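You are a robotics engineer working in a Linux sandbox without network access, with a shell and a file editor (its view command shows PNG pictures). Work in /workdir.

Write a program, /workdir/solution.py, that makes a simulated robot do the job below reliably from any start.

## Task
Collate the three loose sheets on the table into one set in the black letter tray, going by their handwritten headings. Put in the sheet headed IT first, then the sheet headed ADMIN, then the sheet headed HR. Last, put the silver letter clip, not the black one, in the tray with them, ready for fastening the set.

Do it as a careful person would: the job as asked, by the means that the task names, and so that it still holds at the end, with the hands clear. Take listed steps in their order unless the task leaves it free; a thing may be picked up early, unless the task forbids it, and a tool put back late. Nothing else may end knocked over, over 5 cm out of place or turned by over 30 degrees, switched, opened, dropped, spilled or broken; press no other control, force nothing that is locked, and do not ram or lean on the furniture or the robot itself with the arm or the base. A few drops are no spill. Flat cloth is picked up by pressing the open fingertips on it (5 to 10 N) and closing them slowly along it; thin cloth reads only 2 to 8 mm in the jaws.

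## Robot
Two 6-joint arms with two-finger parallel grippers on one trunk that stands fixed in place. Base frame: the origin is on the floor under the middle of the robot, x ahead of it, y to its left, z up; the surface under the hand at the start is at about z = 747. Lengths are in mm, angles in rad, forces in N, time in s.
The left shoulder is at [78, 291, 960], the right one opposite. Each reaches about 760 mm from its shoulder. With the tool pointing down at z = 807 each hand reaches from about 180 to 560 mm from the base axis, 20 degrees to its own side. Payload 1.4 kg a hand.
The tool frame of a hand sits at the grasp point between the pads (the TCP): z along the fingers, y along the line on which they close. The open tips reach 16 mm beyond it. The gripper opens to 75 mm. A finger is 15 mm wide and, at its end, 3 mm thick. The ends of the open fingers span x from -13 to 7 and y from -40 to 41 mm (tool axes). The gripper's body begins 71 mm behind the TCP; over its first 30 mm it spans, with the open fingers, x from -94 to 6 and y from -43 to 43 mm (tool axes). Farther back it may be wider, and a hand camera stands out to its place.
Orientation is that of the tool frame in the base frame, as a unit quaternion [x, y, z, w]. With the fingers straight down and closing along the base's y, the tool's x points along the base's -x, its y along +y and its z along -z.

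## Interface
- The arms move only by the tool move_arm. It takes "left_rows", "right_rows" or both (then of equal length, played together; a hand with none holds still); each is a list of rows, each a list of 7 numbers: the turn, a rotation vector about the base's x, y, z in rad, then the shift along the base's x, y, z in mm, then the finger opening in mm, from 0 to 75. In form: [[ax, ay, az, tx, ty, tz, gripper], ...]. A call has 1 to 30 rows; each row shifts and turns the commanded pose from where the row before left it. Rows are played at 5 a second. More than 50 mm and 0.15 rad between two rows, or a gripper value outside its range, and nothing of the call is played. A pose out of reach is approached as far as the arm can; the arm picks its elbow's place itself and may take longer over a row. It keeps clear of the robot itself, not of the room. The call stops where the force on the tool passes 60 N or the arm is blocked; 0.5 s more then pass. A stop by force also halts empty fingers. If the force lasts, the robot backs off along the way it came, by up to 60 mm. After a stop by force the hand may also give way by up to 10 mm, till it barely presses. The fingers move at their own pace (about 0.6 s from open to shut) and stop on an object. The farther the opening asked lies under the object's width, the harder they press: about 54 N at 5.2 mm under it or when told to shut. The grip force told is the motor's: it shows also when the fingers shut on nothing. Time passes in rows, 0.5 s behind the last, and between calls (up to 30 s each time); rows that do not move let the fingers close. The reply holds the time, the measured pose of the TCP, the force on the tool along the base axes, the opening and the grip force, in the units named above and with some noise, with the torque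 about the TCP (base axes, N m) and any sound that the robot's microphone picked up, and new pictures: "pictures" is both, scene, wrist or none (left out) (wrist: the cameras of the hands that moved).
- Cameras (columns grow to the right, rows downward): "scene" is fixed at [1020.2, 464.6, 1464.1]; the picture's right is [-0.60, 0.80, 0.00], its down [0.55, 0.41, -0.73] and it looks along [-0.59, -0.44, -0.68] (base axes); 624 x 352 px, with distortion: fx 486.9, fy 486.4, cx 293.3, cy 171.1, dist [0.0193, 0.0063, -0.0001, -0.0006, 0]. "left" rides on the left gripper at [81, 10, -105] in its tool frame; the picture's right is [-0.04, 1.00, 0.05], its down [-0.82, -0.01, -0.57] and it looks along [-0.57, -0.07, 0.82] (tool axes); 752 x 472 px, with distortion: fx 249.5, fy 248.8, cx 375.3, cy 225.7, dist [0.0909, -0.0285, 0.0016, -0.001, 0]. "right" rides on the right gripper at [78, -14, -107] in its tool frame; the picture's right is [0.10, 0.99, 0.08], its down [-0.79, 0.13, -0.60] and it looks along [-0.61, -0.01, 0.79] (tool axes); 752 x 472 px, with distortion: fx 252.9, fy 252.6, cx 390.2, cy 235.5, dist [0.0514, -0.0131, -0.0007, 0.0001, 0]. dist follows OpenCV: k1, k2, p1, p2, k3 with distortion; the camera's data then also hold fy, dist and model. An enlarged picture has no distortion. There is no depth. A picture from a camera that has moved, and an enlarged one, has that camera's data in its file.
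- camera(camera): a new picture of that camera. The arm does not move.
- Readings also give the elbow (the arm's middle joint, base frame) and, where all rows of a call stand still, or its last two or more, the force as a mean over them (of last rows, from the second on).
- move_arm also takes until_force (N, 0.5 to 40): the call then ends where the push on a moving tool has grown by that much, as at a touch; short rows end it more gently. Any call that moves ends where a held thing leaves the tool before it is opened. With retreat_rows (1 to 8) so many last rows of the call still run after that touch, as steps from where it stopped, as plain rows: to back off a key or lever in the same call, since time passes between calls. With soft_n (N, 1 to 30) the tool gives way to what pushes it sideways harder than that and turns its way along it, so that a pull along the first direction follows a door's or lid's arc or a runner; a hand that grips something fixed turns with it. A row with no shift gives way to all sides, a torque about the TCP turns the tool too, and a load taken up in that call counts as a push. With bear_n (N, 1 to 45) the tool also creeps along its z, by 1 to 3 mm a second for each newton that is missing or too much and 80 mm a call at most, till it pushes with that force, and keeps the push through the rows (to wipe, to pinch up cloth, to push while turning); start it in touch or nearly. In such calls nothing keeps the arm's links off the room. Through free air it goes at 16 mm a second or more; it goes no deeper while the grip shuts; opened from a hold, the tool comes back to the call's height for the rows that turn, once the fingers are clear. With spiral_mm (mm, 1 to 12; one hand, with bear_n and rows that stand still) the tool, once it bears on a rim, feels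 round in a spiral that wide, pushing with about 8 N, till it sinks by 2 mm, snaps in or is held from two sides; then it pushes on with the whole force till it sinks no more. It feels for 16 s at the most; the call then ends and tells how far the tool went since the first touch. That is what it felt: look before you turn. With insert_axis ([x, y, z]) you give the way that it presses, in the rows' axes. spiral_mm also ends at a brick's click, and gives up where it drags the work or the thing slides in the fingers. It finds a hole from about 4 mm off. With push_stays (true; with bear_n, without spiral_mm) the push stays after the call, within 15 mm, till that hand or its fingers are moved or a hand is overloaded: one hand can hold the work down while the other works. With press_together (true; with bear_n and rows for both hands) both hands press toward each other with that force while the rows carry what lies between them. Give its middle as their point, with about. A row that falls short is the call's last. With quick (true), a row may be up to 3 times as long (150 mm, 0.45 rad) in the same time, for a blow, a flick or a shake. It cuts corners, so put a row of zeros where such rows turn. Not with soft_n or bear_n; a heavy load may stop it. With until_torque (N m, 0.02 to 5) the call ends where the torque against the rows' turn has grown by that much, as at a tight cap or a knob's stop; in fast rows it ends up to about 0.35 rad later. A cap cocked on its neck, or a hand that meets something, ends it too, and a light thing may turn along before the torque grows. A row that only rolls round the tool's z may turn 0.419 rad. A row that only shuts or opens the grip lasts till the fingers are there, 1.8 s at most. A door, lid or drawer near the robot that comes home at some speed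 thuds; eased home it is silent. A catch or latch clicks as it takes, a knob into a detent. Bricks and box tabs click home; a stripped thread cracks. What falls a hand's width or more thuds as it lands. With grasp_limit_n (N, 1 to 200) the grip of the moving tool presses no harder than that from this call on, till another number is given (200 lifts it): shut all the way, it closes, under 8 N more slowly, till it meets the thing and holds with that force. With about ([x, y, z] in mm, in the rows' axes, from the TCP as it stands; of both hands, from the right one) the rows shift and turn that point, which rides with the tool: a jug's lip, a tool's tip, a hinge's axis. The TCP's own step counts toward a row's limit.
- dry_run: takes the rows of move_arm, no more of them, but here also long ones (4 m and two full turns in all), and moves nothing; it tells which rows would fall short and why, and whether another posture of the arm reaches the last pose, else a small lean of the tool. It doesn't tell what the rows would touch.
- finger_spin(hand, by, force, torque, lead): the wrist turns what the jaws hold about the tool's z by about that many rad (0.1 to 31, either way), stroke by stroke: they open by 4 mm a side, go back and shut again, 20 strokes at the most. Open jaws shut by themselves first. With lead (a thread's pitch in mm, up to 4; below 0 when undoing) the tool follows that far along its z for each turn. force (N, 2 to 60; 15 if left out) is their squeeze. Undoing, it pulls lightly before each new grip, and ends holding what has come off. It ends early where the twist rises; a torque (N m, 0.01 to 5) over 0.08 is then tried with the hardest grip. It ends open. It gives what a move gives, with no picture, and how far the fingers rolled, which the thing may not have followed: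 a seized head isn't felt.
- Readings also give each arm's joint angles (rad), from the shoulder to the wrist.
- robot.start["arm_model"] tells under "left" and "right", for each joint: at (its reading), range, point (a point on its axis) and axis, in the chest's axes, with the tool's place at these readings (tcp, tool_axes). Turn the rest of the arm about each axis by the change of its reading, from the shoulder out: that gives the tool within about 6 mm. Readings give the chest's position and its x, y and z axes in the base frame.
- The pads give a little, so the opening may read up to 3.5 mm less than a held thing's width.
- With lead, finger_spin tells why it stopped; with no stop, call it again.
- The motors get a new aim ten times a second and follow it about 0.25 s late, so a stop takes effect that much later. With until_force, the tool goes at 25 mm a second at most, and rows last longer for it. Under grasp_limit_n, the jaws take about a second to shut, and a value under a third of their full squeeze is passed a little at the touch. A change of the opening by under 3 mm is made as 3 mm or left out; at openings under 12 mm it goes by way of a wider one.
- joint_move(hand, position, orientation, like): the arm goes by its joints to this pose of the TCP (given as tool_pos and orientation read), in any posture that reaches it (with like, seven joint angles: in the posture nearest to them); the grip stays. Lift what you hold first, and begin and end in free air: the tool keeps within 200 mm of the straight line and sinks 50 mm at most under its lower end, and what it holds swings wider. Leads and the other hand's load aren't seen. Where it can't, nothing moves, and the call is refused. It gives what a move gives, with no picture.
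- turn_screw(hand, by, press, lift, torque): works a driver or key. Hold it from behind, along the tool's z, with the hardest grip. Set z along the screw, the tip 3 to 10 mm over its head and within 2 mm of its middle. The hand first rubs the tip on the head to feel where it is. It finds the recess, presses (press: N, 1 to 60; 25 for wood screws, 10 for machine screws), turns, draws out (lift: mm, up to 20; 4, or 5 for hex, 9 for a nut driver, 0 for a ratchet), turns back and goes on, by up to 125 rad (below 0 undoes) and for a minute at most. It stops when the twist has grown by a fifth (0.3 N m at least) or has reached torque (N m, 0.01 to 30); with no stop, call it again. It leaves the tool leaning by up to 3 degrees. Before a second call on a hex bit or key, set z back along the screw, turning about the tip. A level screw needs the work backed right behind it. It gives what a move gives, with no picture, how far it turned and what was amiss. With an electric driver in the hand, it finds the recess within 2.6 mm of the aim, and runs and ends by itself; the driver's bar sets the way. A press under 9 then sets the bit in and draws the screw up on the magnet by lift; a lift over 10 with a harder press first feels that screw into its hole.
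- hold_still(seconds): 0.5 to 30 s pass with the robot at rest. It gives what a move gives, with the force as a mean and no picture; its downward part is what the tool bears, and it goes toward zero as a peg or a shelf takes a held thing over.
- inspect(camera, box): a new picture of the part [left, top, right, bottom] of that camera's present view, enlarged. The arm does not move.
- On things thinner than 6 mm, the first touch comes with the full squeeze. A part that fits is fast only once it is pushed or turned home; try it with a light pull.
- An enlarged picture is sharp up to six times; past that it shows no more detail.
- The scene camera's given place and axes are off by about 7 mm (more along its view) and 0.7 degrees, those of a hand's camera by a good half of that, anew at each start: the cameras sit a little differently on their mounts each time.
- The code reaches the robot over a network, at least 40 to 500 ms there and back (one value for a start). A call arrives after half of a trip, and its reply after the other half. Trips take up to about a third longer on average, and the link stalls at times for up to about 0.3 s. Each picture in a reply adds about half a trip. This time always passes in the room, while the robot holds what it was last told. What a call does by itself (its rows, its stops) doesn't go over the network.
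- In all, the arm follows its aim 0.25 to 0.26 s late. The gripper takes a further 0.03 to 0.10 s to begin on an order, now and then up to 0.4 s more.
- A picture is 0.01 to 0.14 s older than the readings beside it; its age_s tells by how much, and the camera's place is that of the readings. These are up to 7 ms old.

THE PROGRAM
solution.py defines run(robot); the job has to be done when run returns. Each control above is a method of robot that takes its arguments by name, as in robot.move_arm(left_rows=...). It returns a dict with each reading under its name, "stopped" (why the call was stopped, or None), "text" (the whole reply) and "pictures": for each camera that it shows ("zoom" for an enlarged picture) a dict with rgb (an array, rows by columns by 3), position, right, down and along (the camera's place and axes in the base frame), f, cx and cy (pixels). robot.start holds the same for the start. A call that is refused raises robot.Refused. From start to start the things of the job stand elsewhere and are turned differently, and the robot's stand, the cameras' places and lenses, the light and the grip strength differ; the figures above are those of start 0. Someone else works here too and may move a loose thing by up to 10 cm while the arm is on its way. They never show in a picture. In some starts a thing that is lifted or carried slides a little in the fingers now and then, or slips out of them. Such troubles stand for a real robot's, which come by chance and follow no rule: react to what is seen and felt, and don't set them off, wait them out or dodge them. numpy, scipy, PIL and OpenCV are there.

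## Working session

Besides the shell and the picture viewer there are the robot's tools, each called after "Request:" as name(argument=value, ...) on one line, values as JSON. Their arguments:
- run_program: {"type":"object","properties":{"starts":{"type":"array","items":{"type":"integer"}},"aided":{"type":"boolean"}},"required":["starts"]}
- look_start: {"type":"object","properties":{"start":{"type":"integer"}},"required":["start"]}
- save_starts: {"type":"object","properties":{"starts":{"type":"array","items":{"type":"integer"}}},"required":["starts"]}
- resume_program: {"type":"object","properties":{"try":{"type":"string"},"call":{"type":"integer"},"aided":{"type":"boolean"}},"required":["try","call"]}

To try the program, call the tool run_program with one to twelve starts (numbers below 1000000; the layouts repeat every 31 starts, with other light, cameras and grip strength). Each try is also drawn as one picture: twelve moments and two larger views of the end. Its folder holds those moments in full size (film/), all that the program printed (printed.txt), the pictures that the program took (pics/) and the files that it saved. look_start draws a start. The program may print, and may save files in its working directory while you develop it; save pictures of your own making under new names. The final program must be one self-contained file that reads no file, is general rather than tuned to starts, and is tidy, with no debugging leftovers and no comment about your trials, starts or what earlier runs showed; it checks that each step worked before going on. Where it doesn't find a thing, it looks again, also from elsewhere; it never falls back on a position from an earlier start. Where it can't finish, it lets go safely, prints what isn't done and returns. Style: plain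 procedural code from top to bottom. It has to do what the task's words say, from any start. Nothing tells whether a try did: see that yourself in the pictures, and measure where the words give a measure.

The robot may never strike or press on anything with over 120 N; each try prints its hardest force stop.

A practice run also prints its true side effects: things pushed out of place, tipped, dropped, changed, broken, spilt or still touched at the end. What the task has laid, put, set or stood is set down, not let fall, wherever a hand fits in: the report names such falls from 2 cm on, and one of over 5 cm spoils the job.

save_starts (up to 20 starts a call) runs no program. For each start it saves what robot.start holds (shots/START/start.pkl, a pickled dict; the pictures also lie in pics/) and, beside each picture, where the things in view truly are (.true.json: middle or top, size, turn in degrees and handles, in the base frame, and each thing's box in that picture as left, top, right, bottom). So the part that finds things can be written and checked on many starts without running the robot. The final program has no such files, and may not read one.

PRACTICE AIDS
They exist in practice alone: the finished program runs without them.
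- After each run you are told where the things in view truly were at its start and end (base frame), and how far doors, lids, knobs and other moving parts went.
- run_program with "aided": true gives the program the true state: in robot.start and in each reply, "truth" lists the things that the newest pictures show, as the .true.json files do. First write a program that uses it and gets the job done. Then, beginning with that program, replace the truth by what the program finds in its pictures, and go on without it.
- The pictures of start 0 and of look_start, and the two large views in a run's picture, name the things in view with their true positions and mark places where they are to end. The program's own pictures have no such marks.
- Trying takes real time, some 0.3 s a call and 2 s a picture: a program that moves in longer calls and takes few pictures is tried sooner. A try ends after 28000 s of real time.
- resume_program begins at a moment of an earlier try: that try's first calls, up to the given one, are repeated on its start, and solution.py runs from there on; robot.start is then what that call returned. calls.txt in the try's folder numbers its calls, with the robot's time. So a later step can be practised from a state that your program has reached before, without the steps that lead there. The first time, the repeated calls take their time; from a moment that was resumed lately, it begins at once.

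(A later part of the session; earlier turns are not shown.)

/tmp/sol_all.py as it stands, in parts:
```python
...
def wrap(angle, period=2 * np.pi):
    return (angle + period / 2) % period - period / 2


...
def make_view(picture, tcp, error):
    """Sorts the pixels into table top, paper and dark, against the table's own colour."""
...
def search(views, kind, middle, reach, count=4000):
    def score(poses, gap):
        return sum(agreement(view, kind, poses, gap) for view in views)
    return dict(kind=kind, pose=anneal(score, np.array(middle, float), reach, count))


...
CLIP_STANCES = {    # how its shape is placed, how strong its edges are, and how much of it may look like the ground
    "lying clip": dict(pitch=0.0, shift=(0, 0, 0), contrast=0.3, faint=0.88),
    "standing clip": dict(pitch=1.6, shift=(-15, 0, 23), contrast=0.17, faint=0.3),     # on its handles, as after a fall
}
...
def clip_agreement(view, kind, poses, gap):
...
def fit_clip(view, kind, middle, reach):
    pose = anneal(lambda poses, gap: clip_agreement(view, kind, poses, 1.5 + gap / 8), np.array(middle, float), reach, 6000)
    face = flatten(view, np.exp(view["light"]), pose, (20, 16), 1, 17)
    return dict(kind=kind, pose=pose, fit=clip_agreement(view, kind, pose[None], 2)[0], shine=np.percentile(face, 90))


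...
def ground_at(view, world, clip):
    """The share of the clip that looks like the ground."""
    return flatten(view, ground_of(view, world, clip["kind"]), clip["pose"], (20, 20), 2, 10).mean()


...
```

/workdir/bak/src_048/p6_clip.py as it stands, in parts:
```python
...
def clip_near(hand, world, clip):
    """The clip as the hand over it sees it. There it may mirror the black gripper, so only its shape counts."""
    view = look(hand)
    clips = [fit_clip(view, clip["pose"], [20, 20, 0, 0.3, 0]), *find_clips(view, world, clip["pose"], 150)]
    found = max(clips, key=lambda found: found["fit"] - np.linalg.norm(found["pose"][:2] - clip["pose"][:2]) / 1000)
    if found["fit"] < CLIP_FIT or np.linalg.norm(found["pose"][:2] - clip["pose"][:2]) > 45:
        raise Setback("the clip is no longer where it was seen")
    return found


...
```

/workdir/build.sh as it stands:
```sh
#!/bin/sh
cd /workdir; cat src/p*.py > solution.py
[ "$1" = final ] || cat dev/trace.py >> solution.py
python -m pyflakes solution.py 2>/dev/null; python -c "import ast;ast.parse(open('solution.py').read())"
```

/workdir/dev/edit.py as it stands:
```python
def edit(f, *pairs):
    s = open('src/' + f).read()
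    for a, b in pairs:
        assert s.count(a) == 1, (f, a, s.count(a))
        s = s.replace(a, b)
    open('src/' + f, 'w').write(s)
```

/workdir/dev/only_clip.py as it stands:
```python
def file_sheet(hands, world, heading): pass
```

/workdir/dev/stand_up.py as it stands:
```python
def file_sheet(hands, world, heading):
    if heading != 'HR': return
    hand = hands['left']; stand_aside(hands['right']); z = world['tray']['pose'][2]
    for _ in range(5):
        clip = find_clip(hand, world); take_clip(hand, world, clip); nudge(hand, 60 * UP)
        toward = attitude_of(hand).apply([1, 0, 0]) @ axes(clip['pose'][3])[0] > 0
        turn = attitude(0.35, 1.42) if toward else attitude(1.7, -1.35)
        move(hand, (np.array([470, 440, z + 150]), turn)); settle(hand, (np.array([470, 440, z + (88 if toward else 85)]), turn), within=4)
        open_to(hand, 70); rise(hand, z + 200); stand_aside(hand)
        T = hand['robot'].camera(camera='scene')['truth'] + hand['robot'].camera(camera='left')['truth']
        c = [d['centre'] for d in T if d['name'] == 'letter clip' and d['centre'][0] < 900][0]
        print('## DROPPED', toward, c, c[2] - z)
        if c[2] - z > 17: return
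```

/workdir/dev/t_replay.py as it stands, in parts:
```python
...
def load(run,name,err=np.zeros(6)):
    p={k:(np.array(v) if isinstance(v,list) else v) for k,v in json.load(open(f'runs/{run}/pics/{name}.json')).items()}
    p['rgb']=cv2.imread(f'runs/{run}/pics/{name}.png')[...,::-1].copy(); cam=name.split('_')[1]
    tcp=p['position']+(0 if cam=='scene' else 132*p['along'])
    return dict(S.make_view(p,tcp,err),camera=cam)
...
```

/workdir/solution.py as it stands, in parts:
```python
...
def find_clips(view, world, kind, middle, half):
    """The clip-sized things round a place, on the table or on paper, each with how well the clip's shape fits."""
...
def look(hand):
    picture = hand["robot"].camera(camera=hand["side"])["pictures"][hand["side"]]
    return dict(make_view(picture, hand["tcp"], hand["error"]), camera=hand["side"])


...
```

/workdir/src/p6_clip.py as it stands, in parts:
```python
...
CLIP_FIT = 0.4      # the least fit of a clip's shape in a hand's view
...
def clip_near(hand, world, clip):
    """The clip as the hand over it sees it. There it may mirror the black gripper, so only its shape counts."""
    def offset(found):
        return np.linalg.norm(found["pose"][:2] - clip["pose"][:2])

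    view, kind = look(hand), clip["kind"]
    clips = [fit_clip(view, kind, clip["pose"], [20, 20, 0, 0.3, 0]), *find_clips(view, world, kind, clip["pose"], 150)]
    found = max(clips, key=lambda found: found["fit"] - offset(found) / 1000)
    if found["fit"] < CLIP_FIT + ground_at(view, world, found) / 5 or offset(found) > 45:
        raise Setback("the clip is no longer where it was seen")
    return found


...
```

```bash
cd /workdir && export OMP_NUM_THREADS=1 && cat > dev/t_stance.py <<'E'
import sys,glob,re,pickle,numpy as np
sys.path.insert(0,'/workdir'); import solution as S
for run in sys.argv[1:]:
    f=f'runs/{run}/log.txt'; print(run)
    for l in open(f):
        if 'DROPPED' in l: print(l.strip()[:50])
        m=re.search(r'## clips (\w+) v(\d+) .*?clip\((-?\d+),(-?\d+),(-?\d+) (.*?)\) fit(\S+) shine(\S+) hand (\S+)',l)
        if not m: continue
        p=np.array([float(m[3]),float(m[4]),float(m[5]),np.radians(float(m[6])),1])
        d=pickle.load(open(f'{f[:-8]}/view{int(m[2]):03d}.pkl','rb')); v=S.make_view(d['picture'],d['tcp'],d['error'])
        out=[]
        for kind in S.CLIP_STANCES:
            c=S.fit_clip(v,kind,p,[25,25,0,np.pi,0])
            keep=S.CLIP_STANCES[kind]['contrast']; S.CLIP_STANCES[kind]['contrast']=0.3
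            f3=S.clip_agreement(v,kind,c['pose'][None],2)[0]; S.CLIP_STANCES[kind]['contrast']=keep
            out.append('(%d,%d %d) %.2f/%.2f g%.2f'%(*c['pose'][:2],np.degrees(S.wrap(c['pose'][3])),c['fit'],f3,S.ground_at(v,d['world'],c)))
        print(' ',m[1][:4],m[2],*out,sep='  ')
E
python dev/t_stance.py 059_start1039 059_start1035
```

```text
059_start1039
   find  7  (430,446 159) 0.60/0.60 g0.26  (429,433 -9) 0.58/0.50 g0.05
   clip  8  (430,449 159) 0.60/0.60 g0.29  (430,449 -16) 0.66/0.58 g0.10
   clip  9  (430,449 160) 0.64/0.64 g0.32  (439,445 -23) 0.58/0.48 g0.19
   clip  10  (429,449 160) 0.69/0.69 g0.30  (433,448 -18) 0.60/0.55 g0.15
## DROPPED True [470.0, 436.0, 775.0] 23.593664739
   find  14  (484,439 -154) 0.61/0.61 g0.27  (462,434 -153) 0.67/0.65 g0.07
   find  19  (485,438 -154) 0.60/0.60 g0.24  (461,433 -153) 0.65/0.64 g0.09
   find  24  (485,440 -154) 0.62/0.62 g0.26  (462,434 -153) 0.66/0.65 g0.07
   clip  25  (472,437 -155) 0.48/0.48 g0.34  (459,437 -154) 0.73/0.71 g0.52
   clip  26  (478,437 -155) 0.49/0.49 g0.27  (460,438 -154) 0.72/0.68 g0.62
   clip  27  (483,438 -155) 0.51/0.51 g0.16  (459,437 -155) 0.72/0.70 g0.67
   clip  28  (482,437 -155) 0.54/0.54 g0.17  (459,437 -155) 0.74/0.71 g0.67
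   find  32  (482,438 -155) 0.62/0.62 g0.23  (459,434 -155) 0.67/0.65 g0.06
   find  37  (482,439 -155) 0.61/0.61 g0.26  (460,432 -158) 0.66/0.64 g0.07
   clip  38  (464,445 -155) 0.47/0.47 g0.34  (456,437 -156) 0.71/0.70 g0.50
   clip  39  (478,435 -156) 0.53/0.53 g0.26  (456,437 -158) 0.69/0.67 g0.65
   clip  40  (479,435 -157) 0.52/0.52 g0.19  (456,434 -156) 0.74/0.71 g0.66
   find  44  (479,439 -157) 0.62/0.62 g0.24  (456,433 -157) 0.68/0.65 g0.10
059_start1035
   find  7  (441,454 -170) 0.58/0.58 g0.23  (425,445 -162) 0.62/0.54 g0.25
   clip  8  (441,461 -163) 0.62/0.62 g0.28  (441,460 18) 0.64/0.57 g0.07
   clip  9  (439,462 -165) 0.58/0.58 g0.25  (431,460 -168) 0.57/0.49 g0.19
   clip  10  (440,462 -162) 0.64/0.64 g0.19  (443,458 16) 0.55/0.49 g0.02
## DROPPED True [552.0, 415.0, 761.0] 4.4647632636
   find  14  (545,407 161) 0.62/0.62 g0.10  (520,399 14) 0.61/0.52 g0.48
   clip  15  (559,406 158) 0.57/0.57 g0.18  (565,401 -20) 0.61/0.52 g0.06
   clip  16  (564,405 161) 0.63/0.63 g0.16  (565,402 -18) 0.56/0.46 g0.00
   clip  17  (562,404 162) 0.66/0.66 g0.13  (566,402 -17) 0.56/0.47 g0.07
## DROPPED True [483.0, 378.0, 765.0] 8.4647632636
   find  21  (462,370 168) 0.54/0.54 g0.42  (464,365 -5) 0.59/0.52 g0.17
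   clip  22  (484,370 132) 0.47/0.47 g0.11  (466,371 -4) 0.57/0.50 g0.26
   clip  23  (482,367 140) 0.54/0.54 g0.13  (474,376 139) 0.60/0.56 g0.12
   clip  24  (481,369 141) 0.49/0.49 g0.23  (472,381 138) 0.64/0.59 g0.19
   find  29  (458,373 159) 0.54/0.54 g0.43  (461,363 -5) 0.57/0.49 g0.17
   find  34  (458,372 160) 0.52/0.52 g0.44  (460,365 0) 0.59/0.50 g0.19
   find  39  (458,372 160) 0.51/0.51 g0.45  (461,365 2) 0.57/0.49 g0.19
   find  44  (458,369 166) 0.52/0.52 g0.42  (457,367 -1) 0.58/0.51 g0.25
   find  49  (458,371 160) 0.53/0.53 g0.44  (457,367 0) 0.59/0.52 g0.25
```

```bash
cd /workdir && export OMP_NUM_THREADS=1 && ls /tmp/near.pkl && python - <<'E'
import pickle,numpy as np
rows=pickle.load(open('/tmp/near.pkl','rb'))
print(len(rows))
print('margin of the ground test')
for r in sorted(rows,key=lambda r:r[5]-r[7]/5)[:16]: print(r[0],r[1],r[2],'fit %.2f g %.2f margin %.2f depth %.0f h %d'%(r[5],r[7],r[5]-0.4-r[7]/5,r[8],r[9]))
print('depths')
print(sorted((int(r[8]),r[0]) for r in rows if r[2] and r[8]>-95))
E
```

```text
/tmp/near.pkl
298
margin of the ground test
058_start1038 45 False fit 0.44 g 0.97 margin -0.15 depth 14 h 40
058_start1038 42 False fit 0.42 g 0.85 margin -0.15 depth -34 h 38
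058_start1038 43 False fit 0.45 g 0.78 margin -0.11 depth -23 h 40
058_start1038 44 False fit 0.42 g 0.62 margin -0.10 depth -8 h 40
044_start77 84 True fit 0.55 g 0.62 margin 0.03 depth 131 h 133
034_start155 62 False fit 0.54 g 0.50 margin 0.04 depth -52 h 39
046_start74 68 True fit 0.54 g 0.33 margin 0.07 depth -118 h 133
047_start128 72 False fit 0.55 g 0.35 margin 0.08 depth -38 h 63
041_start1007 69 False fit 0.51 g 0.14 margin 0.08 depth -123 h 39
044_start77 75 False fit 0.54 g 0.28 margin 0.08 depth -120 h 38
034_start162 63 False fit 0.55 g 0.29 margin 0.09 depth -90 h 39
034_start160 60 True fit 0.55 g 0.28 margin 0.09 depth -77 h 125
034_start162 61 True fit 0.56 g 0.32 margin 0.10 depth -87 h 133
033_start152 63 True fit 0.56 g 0.30 margin 0.10 depth -128 h 131
046_start74 69 False fit 0.55 g 0.25 margin 0.10 depth -120 h 75
033_start139 70 False fit 0.53 g 0.15 margin 0.10 depth -109 h 37
depths
[(-94, '046_start128'), (-93, '046_start68'), (-92, '047_start128'), (-91, '041_start66'), (-91, '045_start128'), (-91, '048_start1023'), (-90, '033_start66'), (-89, '048_start1023'), (-88, '033_start128'), (-87, '047_start128'), (-87, '048_start128'), (-86, '034_start162'), (-82, '041_start66'), (-76, '034_start160'), (-76, '042_start1007'), (-74, '046_start337'), (-72, '045_start355'), (-69, '033_start66'), (-67, '046_start337'), (-65, '045_start1019'), (-64, '039_start361'), (-64, '058_start1038'), (-63, '039_start368'), (-63, '046_start1023'), (-63, '048_start1023'), (-62, '034_start155'), (-62, '039_start337'), (-62, '044_start337'), (-59, '033_start138'), (-59, '039_start355'), (-59, '048_start355'), (-58, '045_start128'), (-58, '045_start355'), (-54, '039_start341'), (-53, '045_start128'), (-52, '045_start355'), (-41, '045_start355'), (-40, '045_start355'), (-36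, '047_start128'), (-29, '045_start355'), (-28, '044_start337'), (-28, '047_start128'), (-23, '045_start355'), (131, '044_start77')]
```

```bash
cd /workdir && export OMP_NUM_THREADS=1 && cat > dev/t_stance2.py <<'E'
import sys,glob,re,pickle,numpy as np
sys.path.insert(0,'/workdir'); import solution as S
rows=[]
for f in sorted(glob.glob('runs/03[349]_*/log.txt')+glob.glob('runs/04*_*/log.txt')+glob.glob('runs/05*_*/log.txt')):
    state='-'
    for l in open(f):
        if 'DROPPED' in l: state=l.split()[-1][:4]
        m=re.search(r'## clips clip_near v(\d+) (.*?)clip\((-?\d+),(-?\d+),(-?\d+) (.*?)\) fit(\S+) shine(\S+) hand (\S+)',l)
        if not m: continue
        p=np.array([float(m[3]),float(m[4]),float(m[5]),np.radians(float(m[6])),1])
        d=pickle.load(open(f'{f[:-8]}/view{int(m[1]):03d}.pkl','rb')); v=S.make_view(d['picture'],d['tcp'],d['error'])
        c=S.fit_clip(v,'standing clip',p,[25,25,0,0.3,0])
        rows.append((f[5:-8],m[1],m[2],state,float(m[7]),c['fit'],eval(m[9])[2]))
pickle.dump(rows,open('/tmp/stance.pkl','wb'))
print(np.percentile([r[5]-r[4] for r in rows if r[3]=='-'],[0,10,50,90,98,100]).round(2))
for r in sorted(rows,key=lambda r:r[4]-r[5])[:30]: print(*r[:4],'%.2f %.2f h%d'%r[4:])
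E
time python dev/t_stance2.py
```

```text
[-0.25 -0.18 -0.07  0.02  0.06  0.1 ]
059_start1039 25 lying  23.5 0.48 0.73 h130
059_start1039 38 lying  23.5 0.47 0.71 h131
059_start1039 26 lying  23.5 0.49 0.72 h75
059_start1039 40 lying  23.5 0.52 0.74 h42
059_start1039 27 lying  23.5 0.52 0.72 h42
059_start1039 28 lying  23.5 0.54 0.74 h40
059_start1039 39 lying  23.5 0.53 0.70 h69
059_start1035 24 lying  8.46 0.49 0.64 h41
058_start1038 42 lying  - 0.42 0.52 h38
059_start1028 33 lying  6.09 0.56 0.64 h40
059_start1028 25 lying  6.09 0.55 0.63 h39
044_start77 75  - 0.54 0.62 h38
058_start1038 45 lying  - 0.44 0.52 h40
059_start1028 16 lying  6.09 0.52 0.59 h74
034_start164 15  - 0.57 0.64 h134
059_start1028 8 lying  - 0.61 0.68 h129
046_start354 73  - 0.58 0.64 h132
034_start160 60  - 0.55 0.61 h125
059_start1035 23 lying  8.46 0.54 0.60 h79
059_start1028 15 lying  6.09 0.53 0.59 h129
044_start77 74  - 0.55 0.61 h68
033_start143 66  - 0.60 0.66 h132
059_start1035 22 lying  8.46 0.47 0.53 h127
033_start112 67  - 0.58 0.63 h135
059_start1028 26 lying  6.09 0.60 0.65 h39
059_start1028 24 lying  6.09 0.53 0.58 h75
046_start74 68  - 0.54 0.59 h133
044_start77 85  - 0.53 0.58 h73
059_start1029 37 lying  4.10 0.54 0.58 h76
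034_start166 64  - 0.61 0.65 h77
real	6m19.057s
user	6m0.581s
sys	0m17.526s
```

```bash
cd /workdir && export OMP_NUM_THREADS=1 && PYTHONPATH=dev python - <<'E'
from edit import edit
edit('src/p6_clip.py',
('''    view, kind = look(hand), clip["kind"]
    clips = [fit_clip(view, kind, clip["pose"], [20, 20, 0, 0.3, 0]), *find_clips(view, world, kind, clip["pose"], 150)]
    found = max(clips, key=lambda found: found["fit"] - offset(found) / 1000)
    if found["fit"] < CLIP_FIT + ground_at(view, world, found) / 5 or offset(found) > 45:
''','''    view = look(hand)
    clips = [fit_clip(view, kind, clip["pose"], [25, 25, 0, 0.3, 0]) for kind in CLIP_STANCES]
    clips += find_clips(view, world, clip["kind"], clip["pose"], 150)
    found = max(clips, key=lambda found: found["fit"] - offset(found) / 1000 - 0.13 * (found["kind"] != clip["kind"]))
    if found["fit"] < CLIP_FIT + (ground_at(view, world, found) - 0.2) / 5 or offset(found) > 45:
'''))
E
./build.sh && cat dev/stand_up.py >> solution.py && awk 'length>125' src/*.py; grep -n "DROPPED" -B3 runs/059_start1039/log.txt | cut -c1-120; grep -c . runs/059_start1039/calls.txt; sed -n 48,60p runs/059_start1039/calls.txt | cut -c1-100
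```

```text
35-   33 file_sheet/open_to l [0,0,0] -> [470.9 442.3 841.3] F [-2,0,1] w 69.8  
36-   34 file_sheet/rise/move l [0,0,114] -> [472.3 442.  951. ] F [-1,-1,-3] w 69.8  
37-   35 file_sheet/stand_aside/go_to_lookout/move l [-139,-59,73] -> [ 333.7  383.9 1030.2] F [1,1,2] w 27.8  
38:## DROPPED True [470.0, 436.0, 775.0] 23.59366473968953
142
48 112.4 s move_arm
49 112.4 s camera
50 113.2 s camera
51 130.9 s move_arm
52 130.9 s camera
53 136.5 s move_arm
54 138.4 s move_arm
55 139.1 s move_arm
56 139.9 s move_arm
57 140.7 s move_arm
58 140.7 s camera
59 141.6 s camera
60 156.6 s move_armTraceback (most recent call last):
  File "<stdin>", line 2, in <module>
  File "/workdir/dev/edit.py", line 2, in edit
    s = open('src/' + f).read()
        ~~~~^^^^^^^^^^^^
FileNotFoundError: [Errno 2] No such file or directory: 'src/src/p6_clip.py'
```

```bash
cd /workdir && export OMP_NUM_THREADS=1 && PYTHONPATH=dev python - <<'E'
from edit import edit
edit('p6_clip.py',
('''    view, kind = look(hand), clip["kind"]
    clips = [fit_clip(view, kind, clip["pose"], [20, 20, 0, 0.3, 0]), *find_clips(view, world, kind, clip["pose"], 150)]
    found = max(clips, key=lambda found: found["fit"] - offset(found) / 1000)
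    if found["fit"] < CLIP_FIT + ground_at(view, world, found) / 5 or offset(found) > 45:
''','''    view = look(hand)
    clips = [fit_clip(view, kind, clip["pose"], [25, 25, 0, 0.3, 0]) for kind in CLIP_STANCES]
    clips += find_clips(view, world, clip["kind"], clip["pose"], 150)
    found = max(clips, key=lambda found: found["fit"] - offset(found) / 1000 - 0.13 * (found["kind"] != clip["kind"]))
    if found["fit"] < CLIP_FIT + (ground_at(view, world, found) - 0.2) / 5 or offset(found) > 45:
'''))
E
./build.sh && cat dev/only_clip.py >> solution.py && awk 'length>125' src/*.py; sed -n 33,42p runs/059_start1039/calls.txt | cut -c1-100
```

```text
33 78.7 s move_arm
34 80.3 s move_arm
35 83.3 s move_arm
36 83.4 s camera
37 83.5 s camera
38 84.3 s move_arm
39 85.0 s move_arm
40 85.1 s camera
41 86.0 s camera
42 103.8 s move_arm
```

Request:
resume_program(try="059_start1039", call=36)

```text
start 1039: the program ran to its end; ended at 217 s after 68 calls; force stops 0; side effects: none; picture: runs/060_start1039/film.png
truly, at the start (base frame, mm): document middle [261.0, 286.0, 751.0], its own corners [[79.0, 284.0, 752.0], [201.0, 114.0, 753.0], [442.0, 287.0, 750.0], [320.0, 457.0, 756.0]], 100% lying open; tray top [491.0, 141.0, 754.0], turned -38.0 degrees; document middle [715.0, -11.0, 751.0], its own corners [[572.0, -124.0, 752.0], [773.0, -183.0, 750.0], [858.0, 102.0, 751.0], [656.0, 161.0, 754.0]], 100% lying open; document middle [766.0, 38.0, 751.0], its own corners [[609.0, -54.0, 750.0], [800.0, -140.0, 752.0], [923.0, 130.0, 753.0], [732.0, 217.0, 754.0]], 100% lying open; letter clip middle [435.0, 444.0, 758.0], turned 71.0 degrees; letter tray middle [491.0, 141.0, 782.0], turned -38.0 degrees; silver clip jaw middle [442.0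, 442.0, 763.0], turned to -0.0 degrees (shut 0.0, open 30.0)
truly, at the end (base frame, mm): document middle [261.0, 286.0, 751.0], its own corners [[79.0, 284.0, 752.0], [201.0, 114.0, 753.0], [442.0, 287.0, 750.0], [320.0, 457.0, 756.0]], 100% lying open; tray top [490.0, 141.0, 754.0], turned -38.0 degrees; document middle [715.0, -11.0, 751.0], its own corners [[572.0, -124.0, 752.0], [773.0, -183.0, 750.0], [858.0, 102.0, 751.0], [656.0, 161.0, 754.0]], 100% lying open; document middle [766.0, 38.0, 751.0], its own corners [[609.0, -54.0, 750.0], [800.0, -140.0, 752.0], [923.0, 130.0, 753.0], [732.0, 217.0, 754.0]], 100% lying open; letter clip middle [455.0, 130.0, 779.0], turned 75.0 degrees; silver clip jaw middle [451.0, 131.0, 786.0], turned to -0.0 degrees (shut 0.0, open 30.0); letter tray middle [490.0, 141.0, 782.0], turned -38.0 degrees
truly, parts that move: silver clip jaw turns from 0 (shut) to 30 (open) degrees: -0 at the start, -0 to -0 on the way, -0 at the end
```

```bash
cd /workdir && cat runs/060_start1039/printed.txt | head; ./build.sh final && cp solution.py bak/final_d.py && rm -rf bak/src_060 && cp -r src bak/src_060; tail -5 solution.py
```

```text
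        print(f"In the tray: {steps.pop(0)[0]}.")
    for hand in hands.values():
        let_go(hand, world)
    if steps:
        print(f"Not done, not in the tray: {', '.join(step[0] for step in steps)}.")
```

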